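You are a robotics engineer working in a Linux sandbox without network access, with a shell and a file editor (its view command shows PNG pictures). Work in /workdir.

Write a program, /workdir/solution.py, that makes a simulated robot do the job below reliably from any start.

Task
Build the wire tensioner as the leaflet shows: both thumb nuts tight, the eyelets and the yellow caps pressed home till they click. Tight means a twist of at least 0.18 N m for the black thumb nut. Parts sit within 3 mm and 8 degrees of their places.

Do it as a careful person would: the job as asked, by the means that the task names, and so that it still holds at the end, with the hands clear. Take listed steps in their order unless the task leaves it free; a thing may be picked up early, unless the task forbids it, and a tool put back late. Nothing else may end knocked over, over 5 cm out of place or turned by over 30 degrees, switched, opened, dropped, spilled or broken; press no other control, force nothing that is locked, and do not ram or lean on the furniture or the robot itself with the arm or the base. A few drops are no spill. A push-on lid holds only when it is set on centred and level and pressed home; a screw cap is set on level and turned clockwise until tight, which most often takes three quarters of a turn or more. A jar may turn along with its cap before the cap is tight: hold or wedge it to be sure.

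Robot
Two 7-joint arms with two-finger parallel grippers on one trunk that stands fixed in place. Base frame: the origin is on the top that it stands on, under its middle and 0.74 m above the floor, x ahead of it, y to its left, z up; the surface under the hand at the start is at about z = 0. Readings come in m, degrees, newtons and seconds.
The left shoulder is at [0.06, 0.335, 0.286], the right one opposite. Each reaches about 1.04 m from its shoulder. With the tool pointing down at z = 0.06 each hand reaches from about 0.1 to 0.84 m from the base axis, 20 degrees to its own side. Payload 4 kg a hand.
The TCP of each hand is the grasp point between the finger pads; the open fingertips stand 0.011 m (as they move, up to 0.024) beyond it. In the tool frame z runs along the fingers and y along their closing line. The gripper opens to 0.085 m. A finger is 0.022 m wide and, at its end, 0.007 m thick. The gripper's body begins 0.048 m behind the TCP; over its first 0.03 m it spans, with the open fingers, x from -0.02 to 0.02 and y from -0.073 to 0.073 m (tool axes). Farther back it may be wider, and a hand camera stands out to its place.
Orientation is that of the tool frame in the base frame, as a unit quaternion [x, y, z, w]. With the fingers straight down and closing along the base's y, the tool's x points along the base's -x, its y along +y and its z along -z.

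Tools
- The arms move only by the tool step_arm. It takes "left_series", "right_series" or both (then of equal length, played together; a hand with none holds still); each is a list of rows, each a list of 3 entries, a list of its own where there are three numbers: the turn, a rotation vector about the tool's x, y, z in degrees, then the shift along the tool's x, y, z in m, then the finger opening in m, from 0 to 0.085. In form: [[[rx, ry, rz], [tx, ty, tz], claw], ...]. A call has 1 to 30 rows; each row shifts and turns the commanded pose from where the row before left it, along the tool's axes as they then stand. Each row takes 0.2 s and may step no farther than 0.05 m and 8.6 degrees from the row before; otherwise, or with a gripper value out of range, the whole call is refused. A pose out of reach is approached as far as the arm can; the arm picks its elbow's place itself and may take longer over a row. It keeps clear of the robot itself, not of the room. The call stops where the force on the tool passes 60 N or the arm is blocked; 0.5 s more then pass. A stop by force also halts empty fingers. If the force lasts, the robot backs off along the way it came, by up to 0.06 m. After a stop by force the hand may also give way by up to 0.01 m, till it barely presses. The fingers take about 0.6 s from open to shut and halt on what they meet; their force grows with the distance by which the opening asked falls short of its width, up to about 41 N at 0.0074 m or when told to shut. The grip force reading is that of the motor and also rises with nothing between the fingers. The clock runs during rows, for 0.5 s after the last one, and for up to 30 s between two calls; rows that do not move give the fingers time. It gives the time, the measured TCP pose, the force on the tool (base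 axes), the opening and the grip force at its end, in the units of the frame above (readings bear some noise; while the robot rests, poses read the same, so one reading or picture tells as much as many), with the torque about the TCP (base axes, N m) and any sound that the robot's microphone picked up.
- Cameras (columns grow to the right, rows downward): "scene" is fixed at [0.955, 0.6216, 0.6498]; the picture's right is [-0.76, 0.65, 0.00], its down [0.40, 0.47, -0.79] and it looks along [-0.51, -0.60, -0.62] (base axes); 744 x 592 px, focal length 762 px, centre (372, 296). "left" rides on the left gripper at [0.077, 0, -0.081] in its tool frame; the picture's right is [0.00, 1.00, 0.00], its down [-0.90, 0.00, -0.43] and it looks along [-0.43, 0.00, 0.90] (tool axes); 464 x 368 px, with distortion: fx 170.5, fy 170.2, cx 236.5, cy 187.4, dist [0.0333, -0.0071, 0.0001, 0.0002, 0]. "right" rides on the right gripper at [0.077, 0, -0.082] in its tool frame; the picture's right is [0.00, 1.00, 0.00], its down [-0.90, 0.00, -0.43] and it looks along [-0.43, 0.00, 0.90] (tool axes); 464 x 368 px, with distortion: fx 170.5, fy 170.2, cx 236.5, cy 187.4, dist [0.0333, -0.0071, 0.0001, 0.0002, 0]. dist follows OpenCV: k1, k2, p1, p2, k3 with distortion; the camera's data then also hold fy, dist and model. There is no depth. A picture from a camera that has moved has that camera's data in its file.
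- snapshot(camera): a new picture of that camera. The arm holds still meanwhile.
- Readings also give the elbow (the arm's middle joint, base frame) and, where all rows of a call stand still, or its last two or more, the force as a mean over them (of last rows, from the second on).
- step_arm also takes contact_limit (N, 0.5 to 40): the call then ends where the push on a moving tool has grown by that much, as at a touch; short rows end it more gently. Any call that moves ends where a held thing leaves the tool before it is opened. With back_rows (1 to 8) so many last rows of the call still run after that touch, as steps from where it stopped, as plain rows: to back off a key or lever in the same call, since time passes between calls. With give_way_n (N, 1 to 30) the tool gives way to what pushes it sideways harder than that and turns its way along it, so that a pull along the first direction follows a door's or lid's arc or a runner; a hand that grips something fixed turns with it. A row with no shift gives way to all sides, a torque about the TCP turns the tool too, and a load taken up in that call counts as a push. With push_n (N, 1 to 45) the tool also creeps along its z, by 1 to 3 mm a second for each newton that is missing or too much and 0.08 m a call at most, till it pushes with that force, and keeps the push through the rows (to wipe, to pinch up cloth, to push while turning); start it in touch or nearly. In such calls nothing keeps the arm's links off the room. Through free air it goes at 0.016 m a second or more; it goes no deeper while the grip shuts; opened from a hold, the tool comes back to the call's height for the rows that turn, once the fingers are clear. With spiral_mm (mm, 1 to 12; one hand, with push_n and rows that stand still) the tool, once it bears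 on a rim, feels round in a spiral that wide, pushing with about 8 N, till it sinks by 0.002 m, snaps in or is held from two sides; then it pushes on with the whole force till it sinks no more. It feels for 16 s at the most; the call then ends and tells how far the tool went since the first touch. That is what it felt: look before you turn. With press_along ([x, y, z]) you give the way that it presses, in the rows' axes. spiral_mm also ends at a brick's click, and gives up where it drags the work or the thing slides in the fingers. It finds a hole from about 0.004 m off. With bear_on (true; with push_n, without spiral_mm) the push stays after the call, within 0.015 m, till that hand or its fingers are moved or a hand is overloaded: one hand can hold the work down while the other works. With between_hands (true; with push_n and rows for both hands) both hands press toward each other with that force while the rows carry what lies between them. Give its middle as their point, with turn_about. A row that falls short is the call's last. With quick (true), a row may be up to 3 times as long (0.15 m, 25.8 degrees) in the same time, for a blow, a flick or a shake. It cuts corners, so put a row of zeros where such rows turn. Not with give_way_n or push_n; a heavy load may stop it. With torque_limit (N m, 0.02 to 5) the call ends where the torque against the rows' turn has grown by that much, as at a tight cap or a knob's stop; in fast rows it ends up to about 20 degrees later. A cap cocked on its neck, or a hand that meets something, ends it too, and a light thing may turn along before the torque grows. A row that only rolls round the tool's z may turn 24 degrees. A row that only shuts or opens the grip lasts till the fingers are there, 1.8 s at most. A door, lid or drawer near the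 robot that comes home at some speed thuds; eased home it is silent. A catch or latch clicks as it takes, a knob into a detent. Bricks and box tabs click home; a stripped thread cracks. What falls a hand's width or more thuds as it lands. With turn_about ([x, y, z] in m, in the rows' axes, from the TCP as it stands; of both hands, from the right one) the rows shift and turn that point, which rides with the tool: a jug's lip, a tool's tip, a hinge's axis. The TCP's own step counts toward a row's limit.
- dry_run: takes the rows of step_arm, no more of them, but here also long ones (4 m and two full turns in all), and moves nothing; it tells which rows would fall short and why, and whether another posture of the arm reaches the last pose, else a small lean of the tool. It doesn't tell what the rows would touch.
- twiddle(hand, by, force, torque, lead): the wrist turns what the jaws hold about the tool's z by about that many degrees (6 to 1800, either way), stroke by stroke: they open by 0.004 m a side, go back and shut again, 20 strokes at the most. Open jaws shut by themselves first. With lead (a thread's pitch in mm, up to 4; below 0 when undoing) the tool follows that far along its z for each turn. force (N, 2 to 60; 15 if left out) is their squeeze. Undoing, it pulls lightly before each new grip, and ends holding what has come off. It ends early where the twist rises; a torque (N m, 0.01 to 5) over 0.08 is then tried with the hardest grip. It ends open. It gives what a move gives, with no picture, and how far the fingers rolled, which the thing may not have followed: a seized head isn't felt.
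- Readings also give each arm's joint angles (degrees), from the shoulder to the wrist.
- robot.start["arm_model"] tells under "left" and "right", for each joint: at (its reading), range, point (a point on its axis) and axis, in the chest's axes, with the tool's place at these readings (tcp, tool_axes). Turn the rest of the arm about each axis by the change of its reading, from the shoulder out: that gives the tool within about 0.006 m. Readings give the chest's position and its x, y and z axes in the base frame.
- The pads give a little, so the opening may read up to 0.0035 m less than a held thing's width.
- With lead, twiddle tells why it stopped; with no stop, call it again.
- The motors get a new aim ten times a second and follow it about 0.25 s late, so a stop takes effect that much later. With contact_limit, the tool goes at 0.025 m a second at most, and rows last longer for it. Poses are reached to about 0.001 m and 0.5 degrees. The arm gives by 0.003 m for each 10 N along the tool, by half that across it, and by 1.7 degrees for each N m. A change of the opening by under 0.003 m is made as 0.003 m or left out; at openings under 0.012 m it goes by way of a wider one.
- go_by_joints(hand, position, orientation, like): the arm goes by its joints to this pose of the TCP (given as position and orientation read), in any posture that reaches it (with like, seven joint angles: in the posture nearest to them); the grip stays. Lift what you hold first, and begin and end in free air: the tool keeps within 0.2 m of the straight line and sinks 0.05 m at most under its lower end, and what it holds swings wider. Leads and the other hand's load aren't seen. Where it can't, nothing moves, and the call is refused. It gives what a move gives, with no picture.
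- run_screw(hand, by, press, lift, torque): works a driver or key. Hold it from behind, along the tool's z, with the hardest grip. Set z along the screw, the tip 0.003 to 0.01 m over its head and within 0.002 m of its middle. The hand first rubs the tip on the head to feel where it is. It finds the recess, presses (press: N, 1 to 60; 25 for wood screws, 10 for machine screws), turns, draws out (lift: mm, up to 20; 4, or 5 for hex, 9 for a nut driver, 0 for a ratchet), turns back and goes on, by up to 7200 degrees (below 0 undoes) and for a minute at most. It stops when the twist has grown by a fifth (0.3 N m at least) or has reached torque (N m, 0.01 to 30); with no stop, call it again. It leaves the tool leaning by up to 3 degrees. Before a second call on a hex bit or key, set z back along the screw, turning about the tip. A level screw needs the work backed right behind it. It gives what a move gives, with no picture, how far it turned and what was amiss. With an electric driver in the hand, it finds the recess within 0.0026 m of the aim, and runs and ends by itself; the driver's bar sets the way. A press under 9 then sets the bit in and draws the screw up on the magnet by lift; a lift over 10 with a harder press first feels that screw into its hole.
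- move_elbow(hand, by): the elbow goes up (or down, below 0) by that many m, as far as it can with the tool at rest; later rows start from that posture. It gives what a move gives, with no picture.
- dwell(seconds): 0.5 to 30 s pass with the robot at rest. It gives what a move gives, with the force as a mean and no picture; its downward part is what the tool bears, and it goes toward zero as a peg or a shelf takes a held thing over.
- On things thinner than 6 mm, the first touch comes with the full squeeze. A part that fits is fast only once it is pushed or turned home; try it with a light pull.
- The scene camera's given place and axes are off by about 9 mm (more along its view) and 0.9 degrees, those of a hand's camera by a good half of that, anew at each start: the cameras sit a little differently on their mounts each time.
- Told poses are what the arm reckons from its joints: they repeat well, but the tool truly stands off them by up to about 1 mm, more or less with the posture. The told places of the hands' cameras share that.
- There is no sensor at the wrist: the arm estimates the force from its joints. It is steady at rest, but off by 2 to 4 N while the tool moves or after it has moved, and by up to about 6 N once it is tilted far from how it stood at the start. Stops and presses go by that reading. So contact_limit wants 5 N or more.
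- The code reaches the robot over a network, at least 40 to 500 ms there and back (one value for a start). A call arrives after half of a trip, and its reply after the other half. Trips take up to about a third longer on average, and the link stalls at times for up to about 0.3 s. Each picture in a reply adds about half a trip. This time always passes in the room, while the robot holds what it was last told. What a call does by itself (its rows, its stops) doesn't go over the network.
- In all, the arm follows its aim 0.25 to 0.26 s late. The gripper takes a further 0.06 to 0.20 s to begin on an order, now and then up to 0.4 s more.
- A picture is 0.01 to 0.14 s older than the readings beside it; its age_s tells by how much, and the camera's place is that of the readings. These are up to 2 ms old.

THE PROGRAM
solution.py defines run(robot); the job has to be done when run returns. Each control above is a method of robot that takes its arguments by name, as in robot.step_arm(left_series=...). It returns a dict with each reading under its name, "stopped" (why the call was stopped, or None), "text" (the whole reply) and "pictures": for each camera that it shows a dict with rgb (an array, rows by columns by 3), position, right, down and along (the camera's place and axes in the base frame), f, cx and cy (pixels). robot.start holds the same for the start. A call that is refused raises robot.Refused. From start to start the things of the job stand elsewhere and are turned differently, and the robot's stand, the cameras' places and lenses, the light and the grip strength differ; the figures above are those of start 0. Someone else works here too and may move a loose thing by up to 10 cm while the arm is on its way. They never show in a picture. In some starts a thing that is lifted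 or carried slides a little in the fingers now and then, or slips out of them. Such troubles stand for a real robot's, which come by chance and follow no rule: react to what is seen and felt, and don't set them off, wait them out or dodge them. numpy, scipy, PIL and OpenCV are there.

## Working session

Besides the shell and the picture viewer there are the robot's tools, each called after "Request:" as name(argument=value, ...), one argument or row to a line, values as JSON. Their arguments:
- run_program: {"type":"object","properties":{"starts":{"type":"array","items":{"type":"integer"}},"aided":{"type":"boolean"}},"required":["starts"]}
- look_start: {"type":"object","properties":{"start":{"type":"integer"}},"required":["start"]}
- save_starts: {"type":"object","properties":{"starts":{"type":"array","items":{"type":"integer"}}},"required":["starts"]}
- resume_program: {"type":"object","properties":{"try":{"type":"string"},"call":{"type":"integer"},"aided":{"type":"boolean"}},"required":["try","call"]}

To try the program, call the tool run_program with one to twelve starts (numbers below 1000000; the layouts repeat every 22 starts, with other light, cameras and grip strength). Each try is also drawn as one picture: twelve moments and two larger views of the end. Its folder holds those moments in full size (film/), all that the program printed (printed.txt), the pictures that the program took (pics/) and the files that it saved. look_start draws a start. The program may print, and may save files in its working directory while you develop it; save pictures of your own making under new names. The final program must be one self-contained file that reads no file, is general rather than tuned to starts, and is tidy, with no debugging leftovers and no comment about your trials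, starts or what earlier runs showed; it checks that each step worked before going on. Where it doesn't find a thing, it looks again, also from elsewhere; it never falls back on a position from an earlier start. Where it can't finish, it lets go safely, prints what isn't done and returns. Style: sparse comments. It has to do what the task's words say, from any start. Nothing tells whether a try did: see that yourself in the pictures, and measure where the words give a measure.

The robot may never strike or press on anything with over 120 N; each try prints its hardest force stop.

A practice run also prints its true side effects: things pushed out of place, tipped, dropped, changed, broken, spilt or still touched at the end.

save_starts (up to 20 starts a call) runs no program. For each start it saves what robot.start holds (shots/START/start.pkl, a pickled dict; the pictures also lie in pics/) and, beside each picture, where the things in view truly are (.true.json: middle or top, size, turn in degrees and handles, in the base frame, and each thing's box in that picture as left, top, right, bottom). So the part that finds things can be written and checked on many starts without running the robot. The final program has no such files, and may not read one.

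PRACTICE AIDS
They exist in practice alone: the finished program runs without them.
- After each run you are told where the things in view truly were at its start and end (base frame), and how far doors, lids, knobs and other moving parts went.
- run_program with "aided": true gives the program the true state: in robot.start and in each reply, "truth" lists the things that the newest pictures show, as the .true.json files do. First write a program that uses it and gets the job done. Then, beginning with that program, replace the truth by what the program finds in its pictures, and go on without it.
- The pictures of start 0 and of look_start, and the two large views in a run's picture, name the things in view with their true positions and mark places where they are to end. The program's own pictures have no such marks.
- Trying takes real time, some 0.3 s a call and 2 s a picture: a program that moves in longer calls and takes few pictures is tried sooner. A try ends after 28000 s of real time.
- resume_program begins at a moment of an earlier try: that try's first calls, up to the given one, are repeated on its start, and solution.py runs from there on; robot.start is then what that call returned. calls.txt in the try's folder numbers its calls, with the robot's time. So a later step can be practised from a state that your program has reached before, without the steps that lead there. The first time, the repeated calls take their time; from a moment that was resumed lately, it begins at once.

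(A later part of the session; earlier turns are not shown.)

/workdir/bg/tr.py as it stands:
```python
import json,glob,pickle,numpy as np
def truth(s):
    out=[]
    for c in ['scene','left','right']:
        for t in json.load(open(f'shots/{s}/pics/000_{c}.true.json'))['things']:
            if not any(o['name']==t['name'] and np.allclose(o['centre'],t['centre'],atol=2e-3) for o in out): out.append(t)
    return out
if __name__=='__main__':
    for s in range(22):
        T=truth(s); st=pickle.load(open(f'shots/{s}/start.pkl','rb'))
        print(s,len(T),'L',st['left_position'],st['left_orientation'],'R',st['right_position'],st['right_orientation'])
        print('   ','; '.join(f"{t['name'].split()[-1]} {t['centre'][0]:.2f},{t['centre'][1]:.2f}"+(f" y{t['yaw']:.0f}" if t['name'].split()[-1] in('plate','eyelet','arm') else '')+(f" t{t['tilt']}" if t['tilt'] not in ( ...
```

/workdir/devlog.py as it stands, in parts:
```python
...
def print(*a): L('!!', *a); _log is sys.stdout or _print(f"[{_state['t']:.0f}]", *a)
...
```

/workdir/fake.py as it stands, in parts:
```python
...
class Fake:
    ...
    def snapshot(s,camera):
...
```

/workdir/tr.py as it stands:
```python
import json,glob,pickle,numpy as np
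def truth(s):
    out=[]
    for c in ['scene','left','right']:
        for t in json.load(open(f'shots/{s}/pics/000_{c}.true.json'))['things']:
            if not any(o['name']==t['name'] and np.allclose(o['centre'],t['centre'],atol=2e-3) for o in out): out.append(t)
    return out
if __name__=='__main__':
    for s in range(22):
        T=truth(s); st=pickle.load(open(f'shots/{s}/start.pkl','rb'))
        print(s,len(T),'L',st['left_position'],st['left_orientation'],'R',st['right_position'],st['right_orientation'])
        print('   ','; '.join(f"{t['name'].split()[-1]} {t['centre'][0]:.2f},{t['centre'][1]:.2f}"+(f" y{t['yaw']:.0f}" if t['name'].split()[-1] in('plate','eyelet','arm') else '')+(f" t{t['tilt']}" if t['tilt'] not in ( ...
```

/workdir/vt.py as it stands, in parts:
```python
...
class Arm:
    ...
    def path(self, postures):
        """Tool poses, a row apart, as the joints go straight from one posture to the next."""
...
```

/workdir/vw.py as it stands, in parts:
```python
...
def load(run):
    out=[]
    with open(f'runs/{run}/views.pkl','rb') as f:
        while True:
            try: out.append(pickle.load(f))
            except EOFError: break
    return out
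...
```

Request:
run_program(
  starts=[234,235,236,237,238,239,240,241,242,243,244,245],
)

```text
start 234: the program ran to its end; ended at 999 s after 568 calls; force stops 0; side effects: none; picture: runs/058_start234/film.png
truly, at the start (base frame, m): tensioner plate middle [0.45, -0.055, 0.029], turned 0.0 degrees; steel pressure disc middle [0.151, 0.114, 0.004], turned 105.0 degrees; white wiper pad middle [0.382, 0.057, 0.005], turned 167.0 degrees; white wiper pad middle [0.424, 0.144, 0.005], turned 154.0 degrees; steel pressure disc middle [0.194, -0.16, 0.004], turned 58.0 degrees; tension wheel middle [0.208, 0.02, 0.008], turned 175.0 degrees; orange dancer arm middle [0.72, -0.27, 0.016], turned 44.0 degrees; pink guide pulley middle [0.517, 0.166, 0.006], turned -19.0 degrees; pink guide pulley middle [0.719, 0.042, 0.006], turned 129.0 degrees; black thumb nut middle [0.26, 0.124, 0.008], turned 110.0 degrees; black thumb nut middle [0.432, -0.215, 0.008], turned -164.0 degrees; yellow retaining cap middle [0.613, 0.131, 0.007], turned 112.0 degrees; yellow retaining cap middle [0.441, 0.054, 0.007], turned -121.0 degrees; yellow retaining cap middle [0.89, 0.046, 0.007], turned -71.0 degrees; red wire eyelet middle [0.709, 0.173, 0.007], turned 87.0 degrees; red wire eyelet middle [0.359, 0.114, 0.007], turned -32.0 degrees
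truly, at the end (base frame, m): tensioner plate middle [0.449, -0.055, 0.029], turned 0.0 degrees; steel pressure disc middle [0.374, -0.089, 0.046], turned 60.0 degrees; white wiper pad middle [0.374, -0.09, 0.027], turned 178.0 degrees; white wiper pad middle [0.374, -0.089, 0.037], turned 148.0 degrees; steel pressure disc middle [0.375, -0.089, 0.018], turned 120.0 degrees; tension wheel middle [0.437, -0.025, 0.022], turned 161.0 degrees; orange dancer arm middle [0.534, -0.045, 0.028], turned -58.0 degrees; pink guide pulley middle [0.479, -0.097, 0.02], turned -19.0 degrees; pink guide pulley middle [0.557, -0.081, 0.029], turned 160.0 degrees; black thumb nut middle [0.437, -0.025, 0.039], turned 95.0 degrees; black thumb nut middle [0.374, -0.09, 0.058], turned 168.0 degrees; yellow retaining cap middle [0.511, -0.01, 0.029], turned 157.0 degrees; yellow retaining cap middle [0.479, -0.097, 0.033], turned -129.0 degrees; yellow retaining cap middle [0.557, -0.081, 0.042], turned -37.0 degrees; red wire eyelet middle [0.317, -0.089, 0.023], turned 0.0 degrees; red wire eyelet middle [0.581, -0.005, 0.023], turned -180.0 degrees
the disc slipped out of the fingers
the tensioner is built

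start 235: the program ran to its end; ended at 1526 s after 892 calls; force stops 0; side effects: none; picture: runs/058_start235/film.png
truly, at the start (base frame, m): tensioner plate middle [0.158, 0.116, 0.029], turned 86.0 degrees; steel pressure disc middle [0.192, 0.366, 0.004], turned 88.0 degrees; white wiper pad middle [0.019, 0.213, 0.005], turned -34.0 degrees; white wiper pad middle [0.109, 0.436, 0.005], turned 151.0 degrees; steel pressure disc middle [0.287, 0.438, 0.004], turned 134.0 degrees; tension wheel middle [0.358, 0.111, 0.008], turned -85.0 degrees; orange dancer arm middle [0.05, -0.157, 0.016], turned -138.0 degrees; pink guide pulley middle [0.353, -0.095, 0.006], turned -145.0 degrees; pink guide pulley middle [0.23, -0.119, 0.006], turned -126.0 degrees; black thumb nut middle [-0.035, 0.315, 0.008], turned 29.0 degrees; black thumb nut middle [0.31, 0.199, 0.008], turned 75.0 degrees; yellow retaining cap middle [0.372, 0.009, 0.007], turned 36.0 degrees; yellow retaining cap middle [0.33, -0.179, 0.007], turned -127.0 degrees; yellow retaining cap middle [0.269, 0.098, 0.007], turned -110.0 degrees; red wire eyelet middle [0.161, -0.088, 0.007], turned -40.0 degrees; red wire eyelet middle [0.309, 0.262, 0.007], turned -128.0 degrees
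truly, at the end (base frame, m): tensioner plate middle [0.158, 0.116, 0.029], turned 86.0 degrees; steel pressure disc middle [0.188, 0.038, 0.046], turned -170.0 degrees; white wiper pad middle [0.188, 0.038, 0.027], turned -154.0 degrees; white wiper pad middle [0.188, 0.039, 0.037], turned 101.0 degrees; steel pressure disc middle [0.187, 0.038, 0.018], turned 116.0 degrees; tension wheel middle [0.127, 0.105, 0.022], turned -56.0 degrees; orange dancer arm middle [0.153, 0.202, 0.028], turned 31.0 degrees; pink guide pulley middle [0.202, 0.142, 0.02], turned -122.0 degrees; pink guide pulley middle [0.19, 0.223, 0.029], turned -45.0 degrees; black thumb nut middle [0.127, 0.106, 0.039], turned -139.0 degrees; black thumb nut middle [0.187, 0.038, 0.058], turned 53.0 degrees; yellow retaining cap middle [0.117, 0.181, 0.029], turned 42.0 degrees; yellow retaining cap middle [0.202, 0.142, 0.033], turned -93.0 degrees; red wire eyelet middle [0.183, -0.019, 0.023], turned -94.0 degrees; red wire eyelet middle [0.117, 0.251, 0.023], turned -94.0 degrees
the fingers missed the eyelet
something is in the way of the fingers at the eyelet
no clear way for the left arm
something is in the way of the fingers at the eyelet
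the disc slipped out of the fingers
the wheel slipped out of the fingers
the tensioner is built

start 236: the program ran to its end; ended at 1113 s after 614 calls; force stops 0; side effects: none; picture: runs/058_start236/film.png
truly, at the start (base frame, m): tensioner plate middle [0.452, 0.172, 0.029], turned -11.0 degrees; steel pressure disc middle [0.762, 0.156, 0.004], turned 45.0 degrees; white wiper pad middle [0.836, 0.184, 0.005], turned 11.0 degrees; white wiper pad middle [0.538, -0.032, 0.005], turned 71.0 degrees; steel pressure disc middle [0.437, -0.023, 0.004], turned 142.0 degrees; tension wheel middle [0.721, 0.012, 0.008], turned 88.0 degrees; orange dancer arm middle [0.075, 0.106, 0.016], turned -122.0 degrees; pink guide pulley middle [0.287, -0.034, 0.006], turned -131.0 degrees; pink guide pulley middle [0.149, 0.117, 0.006], turned 20.0 degrees; black thumb nut middle [0.515, -0.086, 0.008], turned 175.0 degrees; black thumb nut middle [0.743, -0.077, 0.008], turned -47.0 degrees; yellow retaining cap middle [0.397, -0.15, 0.007], turned 38.0 degrees; yellow retaining cap middle [0.273, 0.038, 0.007], turned 4.0 degrees; yellow retaining cap middle [0.205, -0.051, 0.007], turned 171.0 degrees; red wire eyelet middle [0.605, -0.11, 0.007], turned 47.0 degrees; red wire eyelet middle [0.607, 0.008, 0.007], turned 71.0 degrees
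truly, at the end (base frame, m): tensioner plate middle [0.452, 0.172, 0.029], turned -11.0 degrees; steel pressure disc middle [0.371, 0.152, 0.046], turned -27.0 degrees; white wiper pad middle [0.371, 0.152, 0.037], turned -70.0 degrees; white wiper pad middle [0.372, 0.152, 0.027], turned 103.0 degrees; steel pressure disc middle [0.371, 0.151, 0.018], turned 161.0 degrees; tension wheel middle [0.446, 0.204, 0.022], turned -13.0 degrees; orange dancer arm middle [0.536, 0.166, 0.028], turned -69.0 degrees; pink guide pulley middle [0.552, 0.125, 0.029], turned -104.0 degrees; pink guide pulley middle [0.473, 0.126, 0.02], turned -6.0 degrees; black thumb nut middle [0.371, 0.152, 0.058], turned 142.0 degrees; black thumb nut middle [0.446, 0.204, 0.039], turned 106.0 degrees; yellow retaining cap middle [0.473, 0.125, 0.033], turned 74.0 degrees; yellow retaining cap middle [0.552, 0.125, 0.042], turned -28.0 degrees; yellow retaining cap middle [0.521, 0.205, 0.029], turned -154.0 degrees; red wire eyelet middle [0.591, 0.197, 0.023], turned 169.0 degrees; red wire eyelet middle [0.316, 0.163, 0.023], turned -12.0 degrees
the eyelet needs another grip
the tensioner is built

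start 237: the program ran to its end; ended at 1131 s after 675 calls; force stops 0; side effects: pressed on cell tensioner with the arm or base; picture: runs/058_start237/film.png
truly, at the start (base frame, m): tensioner plate middle [0.536, -0.167, 0.029], turned -143.0 degrees; steel pressure disc middle [0.546, 0.023, 0.004], turned 108.0 degrees; white wiper pad middle [0.404, 0.071, 0.005], turned 28.0 degrees; white wiper pad middle [0.295, -0.236, 0.005], turned -167.0 degrees; steel pressure disc middle [0.343, 0.112, 0.004], turned 96.0 degrees; tension wheel middle [0.283, -0.11, 0.008], turned 4.0 degrees; orange dancer arm middle [0.758, -0.226, 0.016], turned 60.0 degrees; pink guide pulley middle [0.522, 0.151, 0.006], turned 154.0 degrees; pink guide pulley middle [0.837, -0.169, 0.006], turned 171.0 degrees; black thumb nut middle [0.45, 0.166, 0.008], turned 101.0 degrees; black thumb nut middle [0.341, 0.056, 0.008], turned 68.0 degrees; yellow retaining cap middle [0.764, 0.203, 0.007], turned -177.0 degrees; yellow retaining cap middle [0.456, 0.063, 0.007], turned 73.0 degrees; yellow retaining cap middle [0.753, -0.123, 0.007], turned 79.0 degrees; red wire eyelet middle [0.622, 0.032, 0.007], turned -14.0 degrees; red wire eyelet middle [0.931, 0.083, 0.007], turned -90.0 degrees
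truly, at the end (base frame, m): tensioner plate middle [0.534, -0.168, 0.029], turned -143.0 degrees; steel pressure disc middle [0.572, -0.094, 0.018], turned 98.0 degrees; white wiper pad middle [0.572, -0.094, 0.027], turned 8.0 degrees; white wiper pad middle [0.573, -0.094, 0.037], turned -50.0 degrees; steel pressure disc middle [0.573, -0.094, 0.046], turned 60.0 degrees; tension wheel middle [0.562, -0.184, 0.022], turned 12.0 degrees; orange dancer arm middle [0.472, -0.228, 0.028], turned 163.0 degrees; pink guide pulley middle [0.485, -0.153, 0.02], turned 130.0 degrees; pink guide pulley middle [0.431, -0.216, 0.029], turned -85.0 degrees; black thumb nut middle [0.573, -0.094, 0.058], turned 42.0 degrees; black thumb nut middle [0.562, -0.184, 0.039], turned 31.0 degrees; yellow retaining cap middle [0.512, -0.241, 0.029], turned 23.0 degrees; yellow retaining cap middle [0.485, -0.152, 0.033], turned 55.0 degrees; yellow retaining cap middle [0.431, -0.215, 0.042], turned -145.0 degrees; red wire eyelet middle [0.618, -0.06, 0.023], turned -143.0 degrees; red wire eyelet middle [0.46, -0.288, 0.023], turned 37.0 degrees
the left arm was held up: stopped in row 1 (left hand): the arm was blocked (upper arm on something outside); the commanded pose is now the measured one
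the left arm was held up: stopped in row 1 (left hand): the arm was blocked (upper arm on something outside); the commanded pose is now the measured one
the fingers missed the pad
the tensioner is built

start 238: the program ran to its end; ended at 1463 s after 953 calls; force stops 0; side effects: none; picture: runs/058_start238/film.png
truly, at the start (base frame, m): tensioner plate middle [0.295, 0.05, 0.029], turned -90.0 degrees; steel pressure disc middle [0.522, 0.102, 0.004], turned -90.0 degrees; white wiper pad middle [0.372, 0.384, 0.005], turned -122.0 degrees; white wiper pad middle [0.16, 0.336, 0.005], turned 121.0 degrees; steel pressure disc middle [0.176, 0.232, 0.004], turned 110.0 degrees; tension wheel middle [0.456, 0.286, 0.008], turned 33.0 degrees; orange dancer arm middle [0.18, -0.301, 0.016], turned 103.0 degrees; pink guide pulley middle [0.099, -0.056, 0.006], turned 5.0 degrees; pink guide pulley middle [0.148, 0.046, 0.006], turned 135.0 degrees; black thumb nut middle [0.217, 0.405, 0.008], turned 113.0 degrees; black thumb nut middle [0.072, 0.101, 0.008], turned 150.0 degrees; yellow retaining cap middle [0.184, 0.092, 0.007], turned -178.0 degrees; yellow retaining cap middle [0.195, -0.202, 0.007], turned -1.0 degrees; yellow retaining cap middle [0.454, -0.173, 0.007], turned -78.0 degrees; red wire eyelet middle [0.456, 0.016, 0.011], turned 0.0 degrees; red wire eyelet middle [0.339, -0.145, 0.007], turned 40.0 degrees
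truly, at the end (base frame, m): tensioner plate middle [0.296, 0.049, 0.029], turned -90.0 degrees; steel pressure disc middle [0.262, 0.124, 0.018], turned -76.0 degrees; white wiper pad middle [0.262, 0.123, 0.027], turned -144.0 degrees; white wiper pad middle [0.262, 0.124, 0.037], turned -52.0 degrees; steel pressure disc middle [0.261, 0.124, 0.046], turned 37.0 degrees; tension wheel middle [0.326, 0.061, 0.022], turned -103.0 degrees; orange dancer arm middle [0.307, -0.038, 0.028], turned -144.0 degrees; pink guide pulley middle [0.272, -0.063, 0.029], turned -28.0 degrees; pink guide pulley middle [0.255, 0.019, 0.02], turned 120.0 degrees; black thumb nut middle [0.326, 0.061, 0.039], turned -21.0 degrees; black thumb nut middle [0.261, 0.124, 0.058], turned 31.0 degrees; yellow retaining cap middle [0.272, -0.063, 0.042], turned 173.0 degrees; yellow retaining cap middle [0.341, -0.013, 0.029], turned 26.0 degrees; yellow retaining cap middle [0.254, 0.019, 0.033], turned -93.0 degrees; red wire eyelet middle [0.262, 0.181, 0.023], turned -92.0 degrees; red wire eyelet middle [0.346, -0.083, 0.023], turned -89.0 degrees
the eyelet slipped out of the fingers
the eyelet slipped out of the fingers
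the eyelet slipped out of the fingers
the eyelet slipped out of the fingers
the fingers missed the pad
the pad slipped out of the fingers
the disc slipped out of the fingers
the upper steel disc has not stayed on
the disc needs another grip
the tensioner is built

start 239: the program ran to its end; ended at 1156 s after 651 calls; force stops 0; side effects: none; picture: runs/058_start239/film.png
truly, at the start (base frame, m): tensioner plate middle [0.55, -0.055, 0.029], turned 0.0 degrees; steel pressure disc middle [0.23, -0.048, 0.004], turned -11.0 degrees; white wiper pad middle [0.416, 0.071, 0.005], turned -152.0 degrees; white wiper pad middle [0.366, 0.159, 0.005], turned -78.0 degrees; steel pressure disc middle [0.423, -0.189, 0.004], turned -167.0 degrees; tension wheel middle [0.525, 0.08, 0.008], turned 28.0 degrees; orange dancer arm middle [0.746, -0.09, 0.016], turned 99.0 degrees; pink guide pulley middle [0.566, -0.23, 0.006], turned -30.0 degrees; pink guide pulley middle [0.724, 0.16, 0.006], turned -161.0 degrees; black thumb nut middle [0.555, 0.182, 0.008], turned -23.0 degrees; black thumb nut middle [0.454, -0.276, 0.008], turned -1.0 degrees; yellow retaining cap middle [0.5, -0.209, 0.007], turned -72.0 degrees; yellow retaining cap middle [0.838, 0.05, 0.007], turned -40.0 degrees; yellow retaining cap middle [0.814, -0.226, 0.007], turned 12.0 degrees; red wire eyelet middle [0.81, -0.081, 0.007], turned 91.0 degrees; red wire eyelet middle [0.26, 0.03, 0.007], turned -159.0 degrees
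truly, at the end (base frame, m): tensioner plate middle [0.548, -0.055, 0.029], turned 0.0 degrees; steel pressure disc middle [0.473, -0.09, 0.046], turned 3.0 degrees; white wiper pad middle [0.473, -0.09, 0.037], turned -170.0 degrees; white wiper pad middle [0.473, -0.09, 0.027], turned -62.0 degrees; steel pressure disc middle [0.473, -0.09, 0.018], turned -152.0 degrees; tension wheel middle [0.536, -0.025, 0.022], turned 28.0 degrees; orange dancer arm middle [0.634, -0.043, 0.028], turned -54.0 degrees; pink guide pulley middle [0.579, -0.096, 0.02], turned -15.0 degrees; pink guide pulley middle [0.66, -0.078, 0.029], turned -156.0 degrees; black thumb nut middle [0.473, -0.09, 0.058], turned -99.0 degrees; black thumb nut middle [0.536, -0.025, 0.039], turned 29.0 degrees; yellow retaining cap middle [0.579, -0.097, 0.033], turned -57.0 degrees; yellow retaining cap middle [0.659, -0.078, 0.042], turned 24.0 degrees; yellow retaining cap middle [0.61, -0.01, 0.029], turned 102.0 degrees; red wire eyelet middle [0.68, -0.004, 0.023], turned 180.0 degrees; red wire eyelet middle [0.416, -0.09, 0.023], turned 0.0 degrees
the eyelet needs another grip
the fingers missed the eyelet
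the eyelet is not where it was
the tensioner is built

start 240: the program ran to its end; ended at 1032 s after 637 calls; force stops 0; side effects: none; picture: runs/058_start240/film.png
truly, at the start (base frame, m): tensioner plate middle [0.45, -0.055, 0.029], turned 0.0 degrees; steel pressure disc middle [0.228, -0.14, 0.004], turned 66.0 degrees; white wiper pad middle [0.443, -0.234, 0.005], turned -29.0 degrees; white wiper pad middle [0.41, 0.099, 0.005], turned -2.0 degrees; steel pressure disc middle [0.332, 0.17, 0.004], turned 14.0 degrees; tension wheel middle [0.206, 0.021, 0.008], turned 131.0 degrees; orange dancer arm middle [0.67, -0.067, 0.016], turned -80.0 degrees; pink guide pulley middle [0.799, -0.22, 0.006], turned -7.0 degrees; pink guide pulley middle [0.831, -0.045, 0.006], turned 43.0 degrees; black thumb nut middle [0.334, 0.06, 0.008], turned 151.0 degrees; black thumb nut middle [0.399, 0.165, 0.008], turned 102.0 degrees; yellow retaining cap middle [0.605, 0.15, 0.007], turned 46.0 degrees; yellow retaining cap middle [0.684, 0.146, 0.007], turned 18.0 degrees; yellow retaining cap middle [0.485, 0.154, 0.007], turned 34.0 degrees; red wire eyelet middle [0.641, -0.209, 0.007], turned 153.0 degrees; red wire eyelet middle [0.732, -0.008, 0.007], turned 173.0 degrees
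truly, at the end (base frame, m): tensioner plate middle [0.45, -0.055, 0.029], turned 0.0 degrees; steel pressure disc middle [0.375, -0.09, 0.018], turned 81.0 degrees; white wiper pad middle [0.375, -0.09, 0.027], turned -30.0 degrees; white wiper pad middle [0.376, -0.09, 0.037], turned -31.0 degrees; steel pressure disc middle [0.375, -0.09, 0.046], turned 44.0 degrees; tension wheel middle [0.438, -0.025, 0.022], turned 117.0 degrees; orange dancer arm middle [0.536, -0.045, 0.028], turned -56.0 degrees; pink guide pulley middle [0.481, -0.097, 0.02], turned 108.0 degrees; pink guide pulley middle [0.56, -0.08, 0.029], turned -72.0 degrees; black thumb nut middle [0.438, -0.025, 0.039], turned 135.0 degrees; black thumb nut middle [0.375, -0.09, 0.058], turned 75.0 degrees; yellow retaining cap middle [0.56, -0.081, 0.042], turned 21.0 degrees; yellow retaining cap middle [0.512, -0.01, 0.029], turned -12.0 degrees; yellow retaining cap middle [0.48, -0.097, 0.033], turned 18.0 degrees; red wire eyelet middle [0.318, -0.09, 0.023], turned 0.0 degrees; red wire eyelet middle [0.582, -0.005, 0.023], turned -180.0 degrees
the fingers missed the pad
the lever slipped out of the fingers
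the lever needs another grip
the tensioner is built

start 241: the program ran to its end; ended at 1064 s after 636 calls; force stops 0; side effects: none; picture: runs/058_start241/film.png
truly, at the start (base frame, m): tensioner plate middle [0.295, 0.05, 0.029], turned -90.0 degrees; steel pressure disc middle [0.195, 0.378, 0.004], turned -69.0 degrees; white wiper pad middle [0.407, 0.307, 0.005], turned -13.0 degrees; white wiper pad middle [0.442, 0.389, 0.005], turned -126.0 degrees; steel pressure disc middle [0.425, 0.196, 0.004], turned 89.0 degrees; tension wheel middle [0.508, -0.005, 0.008], turned -105.0 degrees; orange dancer arm middle [0.177, -0.149, 0.016], turned -21.0 degrees; pink guide pulley middle [0.158, 0.153, 0.006], turned 10.0 degrees; pink guide pulley middle [0.106, -0.023, 0.006], turned 132.0 degrees; black thumb nut middle [0.106, 0.181, 0.008], turned 14.0 degrees; black thumb nut middle [0.524, -0.135, 0.008], turned -3.0 degrees; yellow retaining cap middle [0.372, -0.296, 0.007], turned 118.0 degrees; yellow retaining cap middle [0.121, 0.035, 0.007], turned 104.0 degrees; yellow retaining cap middle [0.487, -0.348, 0.007], turned 125.0 degrees; red wire eyelet middle [0.358, -0.184, 0.007], turned 75.0 degrees; red wire eyelet middle [0.177, -0.266, 0.007], turned -19.0 degrees
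truly, at the end (base frame, m): tensioner plate middle [0.295, 0.049, 0.029], turned -90.0 degrees; steel pressure disc middle [0.261, 0.125, 0.046], turned -41.0 degrees; white wiper pad middle [0.26, 0.124, 0.027], turned 34.0 degrees; white wiper pad middle [0.26, 0.124, 0.037], turned -150.0 degrees; steel pressure disc middle [0.261, 0.124, 0.018], turned 89.0 degrees; tension wheel middle [0.325, 0.061, 0.022], turned -75.0 degrees; orange dancer arm middle [0.306, -0.035, 0.028], turned -146.0 degrees; pink guide pulley middle [0.253, 0.019, 0.02], turned -6.0 degrees; pink guide pulley middle [0.27, -0.06, 0.029], turned 150.0 degrees; black thumb nut middle [0.26, 0.125, 0.058], turned -4.0 degrees; black thumb nut middle [0.325, 0.061, 0.039], turned 15.0 degrees; yellow retaining cap middle [0.253, 0.02, 0.033], turned 118.0 degrees; yellow retaining cap middle [0.27, -0.059, 0.042], turned 18.0 degrees; yellow retaining cap middle [0.34, -0.013, 0.029], turned 168.0 degrees; red wire eyelet middle [0.261, 0.182, 0.023], turned -90.0 degrees; red wire eyelet middle [0.345, -0.083, 0.023], turned 90.0 degrees
the tensioner is built

start 242: the program ran to its end; ended at 1130 s after 632 calls; force stops 0; side effects: none; picture: runs/058_start242/film.png
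truly, at the start (base frame, m): tensioner plate middle [0.466, 0.102, 0.029], turned -9.0 degrees; steel pressure disc middle [0.683, 0.038, 0.004], turned 153.0 degrees; white wiper pad middle [0.495, -0.097, 0.005], turned -147.0 degrees; white wiper pad middle [0.772, 0.129, 0.005], turned 168.0 degrees; steel pressure disc middle [0.595, -0.065, 0.004], turned 114.0 degrees; tension wheel middle [0.798, -0.007, 0.008], turned -75.0 degrees; orange dancer arm middle [0.193, 0.242, 0.016], turned 140.0 degrees; pink guide pulley middle [0.247, 0.002, 0.006], turned -42.0 degrees; pink guide pulley middle [0.192, 0.125, 0.006], turned 137.0 degrees; black thumb nut middle [0.614, 0.283, 0.008], turned -116.0 degrees; black thumb nut middle [0.526, -0.035, 0.008], turned -145.0 degrees; yellow retaining cap middle [0.145, 0.169, 0.007], turned -5.0 degrees; yellow retaining cap middle [0.25, 0.113, 0.007], turned 28.0 degrees; yellow retaining cap middle [0.279, -0.148, 0.007], turned -19.0 degrees; red wire eyelet middle [0.155, -0.018, 0.007], turned 91.0 degrees; leaflet middle [0.556, -0.257, 0.133], turned 180.0 degrees
truly, at the end (base frame, m): tensioner plate middle [0.465, 0.102, 0.029], turned -9.0 degrees; steel pressure disc middle [0.387, 0.078, 0.046], turned 145.0 degrees; white wiper pad middle [0.386, 0.078, 0.027], turned -128.0 degrees; white wiper pad middle [0.386, 0.078, 0.037], turned -145.0 degrees; steel pressure disc middle [0.386, 0.078, 0.018], turned 135.0 degrees; tension wheel middle [0.458, 0.133, 0.022], turned 172.0 degrees; orange dancer arm middle [0.55, 0.1, 0.028], turned -66.0 degrees; pink guide pulley middle [0.568, 0.06, 0.029], turned -4.0 degrees; pink guide pulley middle [0.489, 0.056, 0.02], turned 99.0 degrees;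 black thumb nut middle [0.458, 0.133, 0.039], turned -137.0 degrees; black thumb nut middle [0.386, 0.078, 0.058], turned -154.0 degrees; yellow retaining cap middle [0.489, 0.056, 0.033], turned -37.0 degrees; yellow retaining cap middle [0.533, 0.137, 0.029], turned 70.0 degrees; yellow retaining cap middle [0.568, 0.06, 0.042], turned 38.0 degrees; red wire eyelet middle [0.603, 0.132, 0.023], turned 171.0 degrees; red wire eyelet middle [0.33, 0.087, 0.023], turned -9.0 degrees
the wheel has slid in the fingers
the tensioner is built

start 243: the program ran to its end; ended at 1092 s after 624 calls; force stops 0; side effects: none; picture: runs/058_start243/film.png
truly, at the start (base frame, m): tensioner plate middle [0.295, 0.1, 0.029], turned -90.0 degrees; steel pressure disc middle [0.435, 0.176, 0.004], turned -158.0 degrees; white wiper pad middle [0.121, 0.131, 0.005], turned 15.0 degrees; white wiper pad middle [0.489, 0.397, 0.005], turned -39.0 degrees; steel pressure disc middle [0.091, 0.203, 0.004], turned 168.0 degrees; tension wheel middle [0.217, 0.344, 0.008], turned -173.0 degrees; orange dancer arm middle [0.231, -0.269, 0.016], turned 177.0 degrees; pink guide pulley middle [0.444, -0.285, 0.006], turned -130.0 degrees; pink guide pulley middle [0.465, -0.145, 0.006], turned 60.0 degrees; black thumb nut middle [0.327, 0.299, 0.008], turned -24.0 degrees; black thumb nut middle [0.403, 0.316, 0.008], turned 42.0 degrees; yellow retaining cap middle [0.276, -0.116, 0.007], turned 60.0 degrees; yellow retaining cap middle [0.495, 0.092, 0.007], turned -30.0 degrees; red wire eyelet middle [0.45, 0.195, 0.012], turned 45.0 degrees; red wire eyelet middle [0.426, -0.214, 0.007], turned 58.0 degrees; leaflet middle [0.635, 0.179, 0.133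], turned -91.0 degrees
truly, at the end (base frame, m): tensioner plate middle [0.295, 0.099, 0.029], turned -90.0 degrees; steel pressure disc middle [0.26, 0.174, 0.046], turned -144.0 degrees; white wiper pad middle [0.26, 0.175, 0.027], turned 0.0 degrees; white wiper pad middle [0.26, 0.175, 0.037], turned -87.0 degrees; steel pressure disc middle [0.26, 0.175, 0.018], turned -102.0 degrees; tension wheel middle [0.325, 0.111, 0.022], turned 172.0 degrees; orange dancer arm middle [0.305, 0.014, 0.028], turned -146.0 degrees; pink guide pulley middle [0.269, -0.01, 0.029], turned -81.0 degrees; pink guide pulley middle [0.253, 0.069, 0.02], turned 90.0 degrees; black thumb nut middle [0.26, 0.174, 0.058], turned -100.0 degrees; black thumb nut middle [0.325, 0.111, 0.039], turned 84.0 degrees; yellow retaining cap middle [0.269, -0.01, 0.042], turned -11.0 degrees; yellow retaining cap middle [0.253, 0.069, 0.033], turned -14.0 degrees; yellow retaining cap middle [0.34, 0.037, 0.029], turned -69.0 degrees; red wire eyelet middle [0.345, -0.033, 0.023], turned -90.0 degrees; red wire eyelet middle [0.26, 0.231, 0.023], turned -90.0 degrees
the eyelet is not where it was
that is a pad
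the pad is not where it was
the cap needs another grip
the tensioner is built

start 244: the program ran to its end; ended at 1119 s after 565 calls; force stops 0; side effects: none; picture: runs/058_start244/film.png
truly, at the start (base frame, m): tensioner plate middle [0.55, -0.055, 0.029], turned 0.0 degrees; steel pressure disc middle [0.362, -0.029, 0.004], turned 167.0 degrees; white wiper pad middle [0.333, -0.107, 0.005], turned -15.0 degrees; white wiper pad middle [0.478, -0.179, 0.005], turned -100.0 degrees; steel pressure disc middle [0.475, -0.291, 0.004], turned -44.0 degrees; tension wheel middle [0.49, 0.145, 0.008], turned -153.0 degrees; orange dancer arm middle [0.735, 0.139, 0.016], turned 96.0 degrees; pink guide pulley middle [0.632, 0.173, 0.006], turned -111.0 degrees; pink guide pulley middle [0.831, 0.04, 0.006], turned -118.0 degrees; black thumb nut middle [0.314, 0.029, 0.008], turned 7.0 degrees; black thumb nut middle [0.259, 0.019, 0.008], turned 64.0 degrees; yellow retaining cap middle [0.601, -0.199, 0.007], turned 5.0 degrees; yellow retaining cap middle [0.534, 0.074, 0.007], turned 60.0 degrees; yellow retaining cap middle [0.756, -0.213, 0.007], turned 156.0 degrees; red wire eyelet middle [0.69, -0.19, 0.007], turned -171.0 degrees; red wire eyelet middle [0.786, -0.07, 0.007], turned -25.0 degrees
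truly, at the end (base frame, m): tensioner plate middle [0.548, -0.056, 0.029], turned 0.0 degrees; steel pressure disc middle [0.473, -0.09, 0.018], turned 150.0 degrees; white wiper pad middle [0.473, -0.091, 0.037], turned -1.0 degrees; white wiper pad middle [0.473, -0.091, 0.027], turned -96.0 degrees; steel pressure disc middle [0.473, -0.091, 0.046], turned -14.0 degrees; tension wheel middle [0.537, -0.026, 0.022], turned -168.0 degrees; orange dancer arm middle [0.632, -0.046, 0.028], turned -58.0 degrees; pink guide pulley middle [0.578, -0.098, 0.02], turned -142.0 degrees; pink guide pulley middle [0.655, -0.083, 0.029], turned -147.0 degrees; black thumb nut middle [0.473, -0.091, 0.058], turned -47.0 degrees; black thumb nut middle [0.536, -0.026, 0.039], turned 34.0 degrees; yellow retaining cap middle [0.61, -0.011, 0.029], turned 19.0 degrees; yellow retaining cap middle [0.578, -0.098, 0.033], turned 52.0 degrees; yellow retaining cap middle [0.655, -0.083, 0.042], turned 168.0 degrees; red wire eyelet middle [0.68, -0.007, 0.023], turned 179.0 degrees; red wire eyelet middle [0.416, -0.09, 0.023], turned 0.0 degrees
the tensioner is built

start 245: the program ran to its end; ended at 1075 s after 626 calls; force stops 0; side effects: none; picture: runs/058_start245/film.png
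truly, at the start (base frame, m): tensioner plate middle [0.295, 0.0, 0.029], turned -90.0 degrees; steel pressure disc middle [0.319, 0.24, 0.004], turned -68.0 degrees; white wiper pad middle [0.404, 0.215, 0.005], turned -62.0 degrees; white wiper pad middle [0.491, -0.019, 0.005], turned -174.0 degrees; steel pressure disc middle [0.256, 0.255, 0.004], turned 64.0 degrees; tension wheel middle [0.463, 0.14, 0.008], turned -2.0 degrees; orange dancer arm middle [0.18, -0.301, 0.016], turned 99.0 degrees; pink guide pulley middle [0.419, -0.011, 0.006], turned -104.0 degrees; pink guide pulley middle [0.345, -0.321, 0.006], turned -124.0 degrees; black thumb nut middle [0.139, -0.004, 0.008], turned -46.0 degrees; black thumb nut middle [0.157, 0.1, 0.008], turned 95.0 degrees; yellow retaining cap middle [0.368, -0.246, 0.007], turned -169.0 degrees; yellow retaining cap middle [0.396, -0.128, 0.007], turned -68.0 degrees; yellow retaining cap middle [0.269, -0.301, 0.007], turned -122.0 degrees; red wire eyelet middle [0.42, 0.062, 0.007], turned 99.0 degrees; red wire eyelet middle [0.519, -0.241, 0.007], turned 160.0 degrees
truly, at the end (base frame, m): tensioner plate middle [0.294, 0.001, 0.029], turned -90.0 degrees; steel pressure disc middle [0.259, 0.076, 0.018], turned -68.0 degrees; white wiper pad middle [0.259, 0.075, 0.027], turned -60.0 degrees; white wiper pad middle [0.259, 0.076, 0.037], turned -153.0 degrees; steel pressure disc middle [0.26, 0.076, 0.046], turned 48.0 degrees; tension wheel middle [0.324, 0.013, 0.022], turned -1.0 degrees; orange dancer arm middle [0.306, -0.085, 0.028], turned -145.0 degrees; pink guide pulley middle [0.271, -0.109, 0.029], turned -10.0 degrees; pink guide pulley middle [0.253, -0.03, 0.02], turned -124.0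 degrees; black thumb nut middle [0.324, 0.013, 0.039], turned 10.0 degrees; black thumb nut middle [0.259, 0.076, 0.058], turned 44.0 degrees; yellow retaining cap middle [0.252, -0.029, 0.033], turned -170.0 degrees; yellow retaining cap middle [0.27, -0.11, 0.042], turned -136.0 degrees; yellow retaining cap middle [0.34, -0.061, 0.029], turned -107.0 degrees; red wire eyelet middle [0.259, 0.133, 0.023], turned -89.0 degrees; red wire eyelet middle [0.345, -0.131, 0.023], turned 91.0 degrees
the pulley needs another grip
the tensioner is built
```

```bash
cd /workdir; cat runs/058_start237/printed.txt; head -60 runs/058_start237/calls.txt | tr '\n' ';'; ls runs/058_start237/film runs/058_start237/pics | head -70 | tr '\n' ' '; grep -l "was blocked" runs/*/log.txt runs/*/printed.txt
```

```text
the left arm was held up: stopped in row 1 (left hand): the arm was blocked (upper arm on something outside); the commanded pose is now the measured one
the left arm was held up: stopped in row 1 (left hand): the arm was blocked (upper arm on something outside); the commanded pose is now the measured one
the fingers missed the pad
the tensioner is built
1 0.1 s snapshot;2 1.6 s move_elbow;3 2.9 s move_elbow;4 3.3 s dry_run;5 9.9 s step_arm;6 11.1 s step_arm;7 11.2 s dry_run;8 14.1 s step_arm;9 14.2 s snapshot;10 14.4 s dry_run;11 17.4 s step_arm;12 17.5 s snapshot;13 17.6 s dry_run;14 20.3 s step_arm;15 20.4 s snapshot;16 20.6 s dry_run;17 22.9 s step_arm;18 23.0 s snapshot;19 23.7 s dry_run;20 28.5 s step_arm;21 30.1 s step_arm;22 30.2 s dry_run;23 36.2 s step_arm;24 37.0 s step_arm;25 37.1 s snapshot;26 37.3 s dry_run;27 40.1 s step_arm;28 40.2 s snapshot;29 40.4 s dry_run;30 43.2 s step_arm;31 43.3 s snapshot;32 43.5 s dry_run;33 45.7 s step_arm;34 47.3 s move_elbow;35 47.4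 s snapshot;36 48.6 s dry_run;37 50.8 s step_arm;38 50.9 s snapshot;39 51.2 s dry_run;40 52.2 s step_arm;41 54.6 s step_arm;42 55.6 s step_arm;43 56.4 s step_arm;44 57.4 s step_arm;45 57.7 s dry_run;46 60.1 s step_arm;47 60.2 s snapshot;48 60.4 s dry_run;49 61.4 s step_arm;50 63.8 s step_arm;51 64.8 s step_arm;52 65.8 s step_arm;53 65.9 s dry_run;54 66.9 s step_arm;55 67.0 s snapshot;56 67.4 s dry_run;57 71.7 s step_arm;58 72.5 s step_arm;59 72.7 s dry_run;60 78.0 s step_arm;runs/058_start237/film: 00_0s.png 01_36s.png 02_72s.png 03_97s.png 04_144s.png 05_203s.png 06_285s.png 07_392s.png 08_655s.png 09_846s.png 10_991s.png 11_1131s.png  runs/058_start237/pics: 000_left.json 000_left.png 000_right.json 000_right.png 000_scene.json 000_scene.png 001_scene.json 001_scene.png 010_left.json 010_left.png 014_left.json 014_left.png 017_left.json 017_left.png 021_left.json 021_left.png 030_right.json 030_right.png 033_right.json 033_right.png 037_right.json 037_right.png 041_right.json 041_right.png 045_right.json 045_right.png 056_right.json 056_right.png 065_right.json 065_right.png 073_left.json 073_left.png 079_left.json 079_left.png 086_left.json 086_left.png 113_left.json 113_left.png 136_left.json 136_left.png 145_left.json 145_left.png 148_left.json 148_left.png 152_left.json 152_left.png 156_left.json 156_left.png 165_right.json 165_right.png 171_right.json 171_right.png 178_right.json 178_right.png 199_right.json runs/031_start82/log.txt
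runs/005_start11/printed.txt
runs/031_start82/printed.txt
runs/034_start82/printed.txt
runs/058_start237/printed.txt
```

View /workdir/runs/058_start237/film.png

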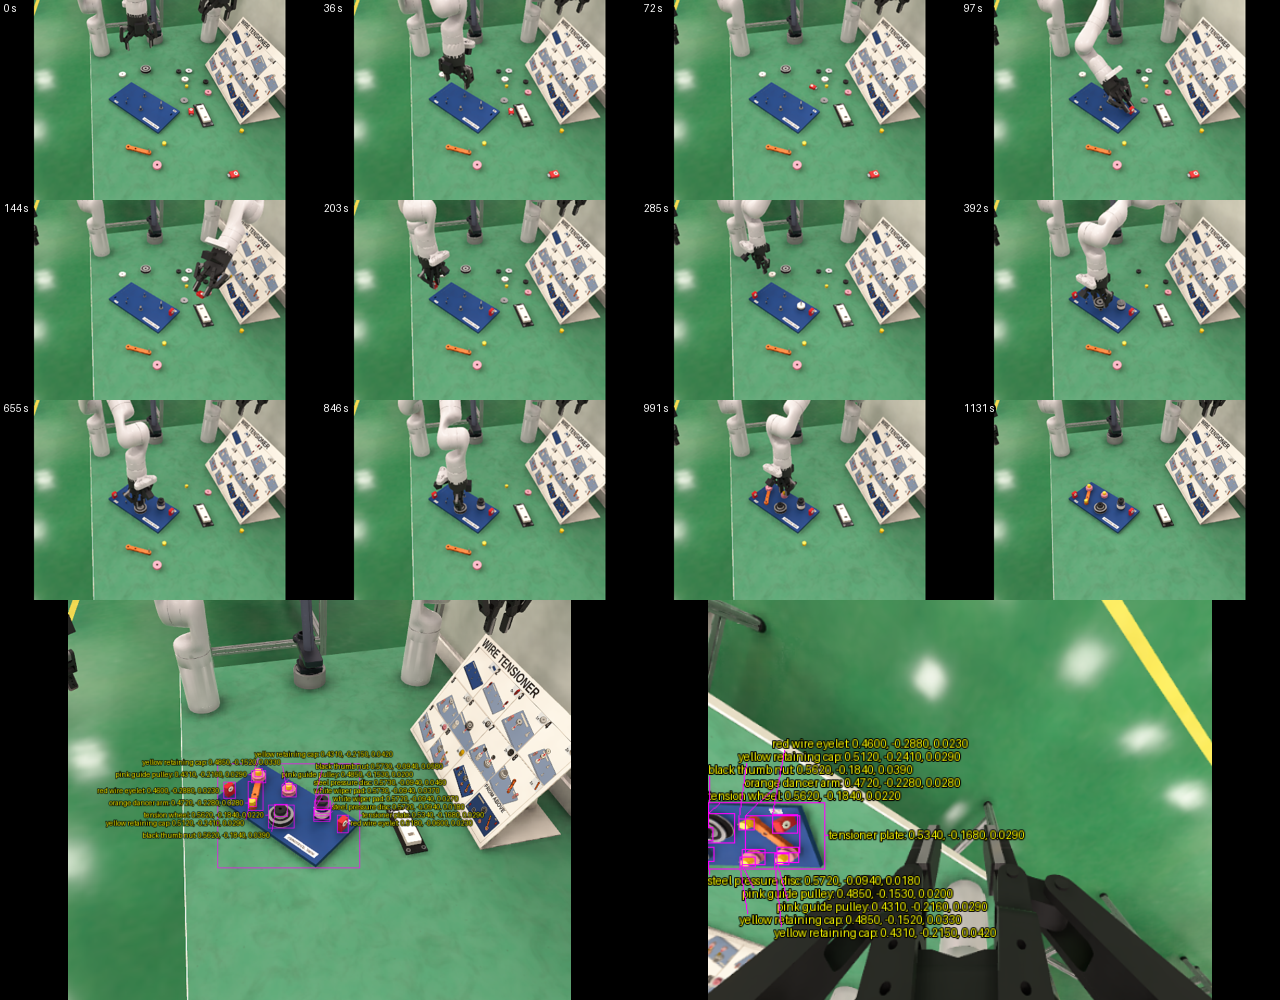

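```bash
cd /workdir; sed -n 60,150p runs/058_start237/calls.txt | tr '\n' ';'; echo; grep -h "was blocked" runs/031_start82/log.txt runs/005_start11/printed.txt runs/034_start82/printed.txt | cut -c1-250; python - <<'EOF'
import glob,json,os
fs=sorted(glob.glob('runs/058_start237/pics/*.json'), key=lambda f:int(os.path.basename(f).split('_')[0]))
for f in fs[:30]:
    j=json.load(open(f)); print(os.path.basename(f), j['position'], j['along'])
EOF
ls -d runs/*start{17,39,61,83,105,127,149,171,193,215,237} 2>/dev/null; grep -h BEARINGS runs/053_start215/log.txt runs/*start193/log.txt runs/*start149/log.txt 2>/dev/null| cut -c1-100; python - <<'EOF'
from tr import truth
for s in (17,39):
    print([t for t in truth(s) if 'leaflet' in t['name']])
EOF
```

```text
60 78.0 s step_arm;61 78.1 s snapshot;62 78.5 s dry_run;63 80.2 s step_arm;64 82.6 s step_arm;65 83.8 s step_arm;66 83.9 s snapshot;67 84.8 s step_arm;68 85.9 s step_arm;69 86.1 s dry_run;70 91.7 s step_arm;71 93.3 s move_elbow;72 93.4 s snapshot;73 93.8 s dry_run;74 94.8 s step_arm;75 95.6 s step_arm;76 96.4 s step_arm;77 97.2 s step_arm;78 98.8 s step_arm;79 100.4 s step_arm;80 101.2 s step_arm;81 102.0 s step_arm;82 102.8 s step_arm;83 103.6 s step_arm;84 104.4 s step_arm;85 105.2 s step_arm;86 106.0 s step_arm;87 106.8 s step_arm;88 107.7 s step_arm;89 108.5 s step_arm;90 109.9 s step_arm;91 110.7 s step_arm;92 111.5 s step_arm;93 111.6 s dry_run;94 114.2 s step_arm;95 114.3 s snapshot;96 114.5 s dry_run;97 116.4 s step_arm;98 119.4 s step_arm;99 121.1 s step_arm;100 122.0 s step_arm;101 123.0 s step_arm;102 136.4 s step_arm;103 143.0 s go_by_joints;104 144.2 s dry_run;105 145.3 s step_arm;106 147.2 s step_arm;107 151.6 s dry_run;108 152.7 s step_arm;109 153.5 s step_arm;110 154.1 s dry_run;111 157.3 s step_arm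;112 158.1 s step_arm;113 160.3 s move_elbow;114 160.4 s snapshot;115 160.6 s dry_run;116 161.6 s step_arm;117 164.0 s step_arm;118 165.2 s step_arm;119 166.0 s step_arm;120 166.2 s dry_run;121 167.2 s step_arm;122 167.3 s snapshot;123 167.6 s dry_run;124 170.0 s step_arm;125 170.1 s snapshot;126 170.4 s dry_run;127 172.3 s step_arm;128 172.4 s snapshot;129 172.7 s dry_run;130 175.9 s step_arm;131 177.6 s move_elbow;132 177.7 s snapshot;133 179.2 s step_arm;134 179.3 s dry_run;135 182.5 s step_arm;136 182.6 s dry_run;137 188.4 s step_arm;138 189.2 s step_arm;139 191.3 s move_elbow;140 191.4 s snapshot;141 191.7 s dry_run;142 192.7 s step_arm;143 195.1 s step_arm;144 196.3 s step_arm;145 196.4 s snapshot;146 197.3 s step_arm;147 198.3 s step_arm;148 198.4 s dry_run;149 202.0 s step_arm;150 203.2 s move_elbow;
[29 64s]     step_arm {} (599.0,-27.5,171.1 y72.6) F [0.3, -3.0, 2.0] op 0.0352 q  ['the right upper arm leant on something, up to 46 N', 'hardest press of base, trunk or arm so far: 42 N', 'stops so far: 1', 'stopped in row 22 (right hand): the arm 
[29 64s] !! the right arm was held up: stopped in row 22 (right hand): the arm was blocked (upper arm on something outside); the commanded pose is now the measured one
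go right [ 0.2869 -0.3299  0.3919] err [36.9 70.1 -8.1] [-3.4 -2.9 -0.2] F [1.2, -1.1, 0.7] op 0.0851 0.0 J [36.9, -16.2, 21.5, 103.4, 10.0, 89.9, 163.8] t 20.3 ['the right upper arm leant on something, up to 28 N', 'stops so far: 1', 'stopped (right
stopped in row 22 (right hand): the arm was blocked (upper arm on something outside); the commanded pose is now the measured one
000_left.json [0.3529, 0.161, 0.4155] [0.4307, -0.0008, -0.9026]
000_scene.json [1.2117, -0.2544, 0.756] [-0.6804, 0.1526, -0.7168]
000_right.json [0.3567, -0.1535, 0.3338] [0.43, -0.0008, -0.9028]
001_scene.json [1.2117, -0.2544, 0.756] [-0.6804, 0.1526, -0.7168]
010_left.json [0.4878, -0.1949, 0.251] [0.3713, 0.215, -0.9033]
014_left.json [0.5134, -0.1175, 0.321] [-0.0261, 0.0888, -0.9957]
017_left.json [0.5693, -0.185, 0.2512] [-0.4104, 0.116, -0.9045]
021_left.json [0.4901, -0.1941, 0.2508] [-0.0857, -0.0526, -0.9949]
030_right.json [0.5032, -0.137, 0.2506] [0.3072, -0.3009, -0.9029]
033_right.json [0.5582, -0.1287, 0.2505] [-0.2217, -0.3742, -0.9005]
037_right.json [0.5787, -0.1801, 0.2492] [-0.4157, 0.1138, -0.9023]
041_right.json [0.5141, -0.1295, 0.2509] [-0.0456, 0.0807, -0.9957]
045_right.json [0.6942, 0.013, 0.1858] [-0.4168, 0.0964, -0.9038]
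056_right.json [0.5021, 0.0509, 0.1894] [-0.2983, -0.3046, -0.9046]
065_right.json [0.5019, 0.0508, 0.1903] [-0.2968, -0.3023, -0.9058]
073_left.json [0.3404, -0.1082, 0.1124] [0.6473, 0.636, -0.4202]
079_left.json [0.3588, -0.0903, 0.0397] [0.6464, 0.6428, -0.411]
086_left.json [0.607, -0.0686, 0.2305] [0.2016, 0.1484, -0.9682]
113_left.json [0.8888, 0.0873, 0.2072] [0.3381, -0.0067, -0.9411]
136_left.json [0.4585, 0.0209, 0.2066] [-0.2856, -0.1714, -0.9429]
145_left.json [0.4593, 0.0204, 0.2072] [-0.287, -0.1689, -0.9429]
148_left.json [0.4794, -0.0959, 0.1478] [0.2123, 0.3727, -0.9034]
152_left.json [0.3119, 0.0009, 0.1462] [0.2201, 0.3722, -0.9017]
156_left.json [0.477, 0.0955, 0.1473] [-0.3744, 0.2147, -0.9021]
165_right.json [0.4615, -0.0624, 0.1973] [-0.2499, 0.4224, -0.8713]
171_right.json [0.4446, -0.0353, 0.1346] [-0.2375, 0.4244, -0.8737]
178_right.json [0.5375, -0.2304, 0.2026] [-0.3331, -0.2596, -0.9064]
199_right.json [0.6114, 0.0621, 0.1855] [-0.3758, -0.217, -0.9009]
205_right.json [0.613, 0.0629, 0.1061] [-0.3729, -0.2163, -0.9023]
210_right.json [0.647, -0.0642, 0.2293] [-0.3973, -0.1661, -0.9026]
runs/031_start61
runs/037_start127
runs/038_start17
runs/039_start149
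runs/041_start193
runs/047_start17
runs/053_start215
runs/058_start237
[25 67s] BEARINGS (519.1,217.3,0.0 y90.1) cap 759,200; cap 751,-121; eyelet 621,32; pulley 520,148; 
[30 63s] BEARINGS (516.9,220.1,0.0 y88.8) cap 759,199; pulley 522,149; eyelet 622,32; cap 751,-122; 
[]
[]
```

Request:
look_start(
  start=237,
)

```text
time: 0.0
left_position: [0.4307, 0.161, 0.3339]
left_orientation: [0.0, 1.0, 0.0, 0.0]
left_ft_force: [0.0, 0.0, 0.0]
left_wrist_torque: [0.0, 0.0, 0.0]
left_opening: 0.0853
left_grasp_force: 0.1
left_joint angles: [-10.4, 19.5, -49.0, 84.9, 14.7, 82.3, 141.1]
left_elbow: [0.1922, 0.362, 0.684]
right_position: [0.4332, -0.1535, 0.2521]
right_orientation: [0.0, 1.0, 0.0, 0.0]
right_ft_force: [0.0, 0.0, 0.0]
right_wrist_torque: [0.0, 0.0, 0.0]
right_opening: 0.0853
right_grasp_force: 0.1
right_joint angles: [-3.1, 21.9, -39.3, 95.3, 14.8, 68.1, 140.3]
right_elbow: [0.213, -0.3447, 0.6779]
chest position: [0.0003, -0.0001, 0.2859]
chest axes: [[1.0, -0.0002, 0.0], [0.0002, 1.0, 0.0], [0.0, 0.0, 1.0]]
pictures: runs/059_start237/pics/000_scene.png, runs/059_start237/pics/000_right.png, runs/059_start237/pics/000_left.png
```

```bash
cd /workdir; cp solution.py solution_ok058.py; cat > solution.py <<'EOF'
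def run(robot):
    s = robot.start
    print([x for x in s['text'].split('\n') if not x.startswith(('right_', 'chest'))])
    robot.snapshot(camera='scene')
EOF
```

```text
(no output)
```

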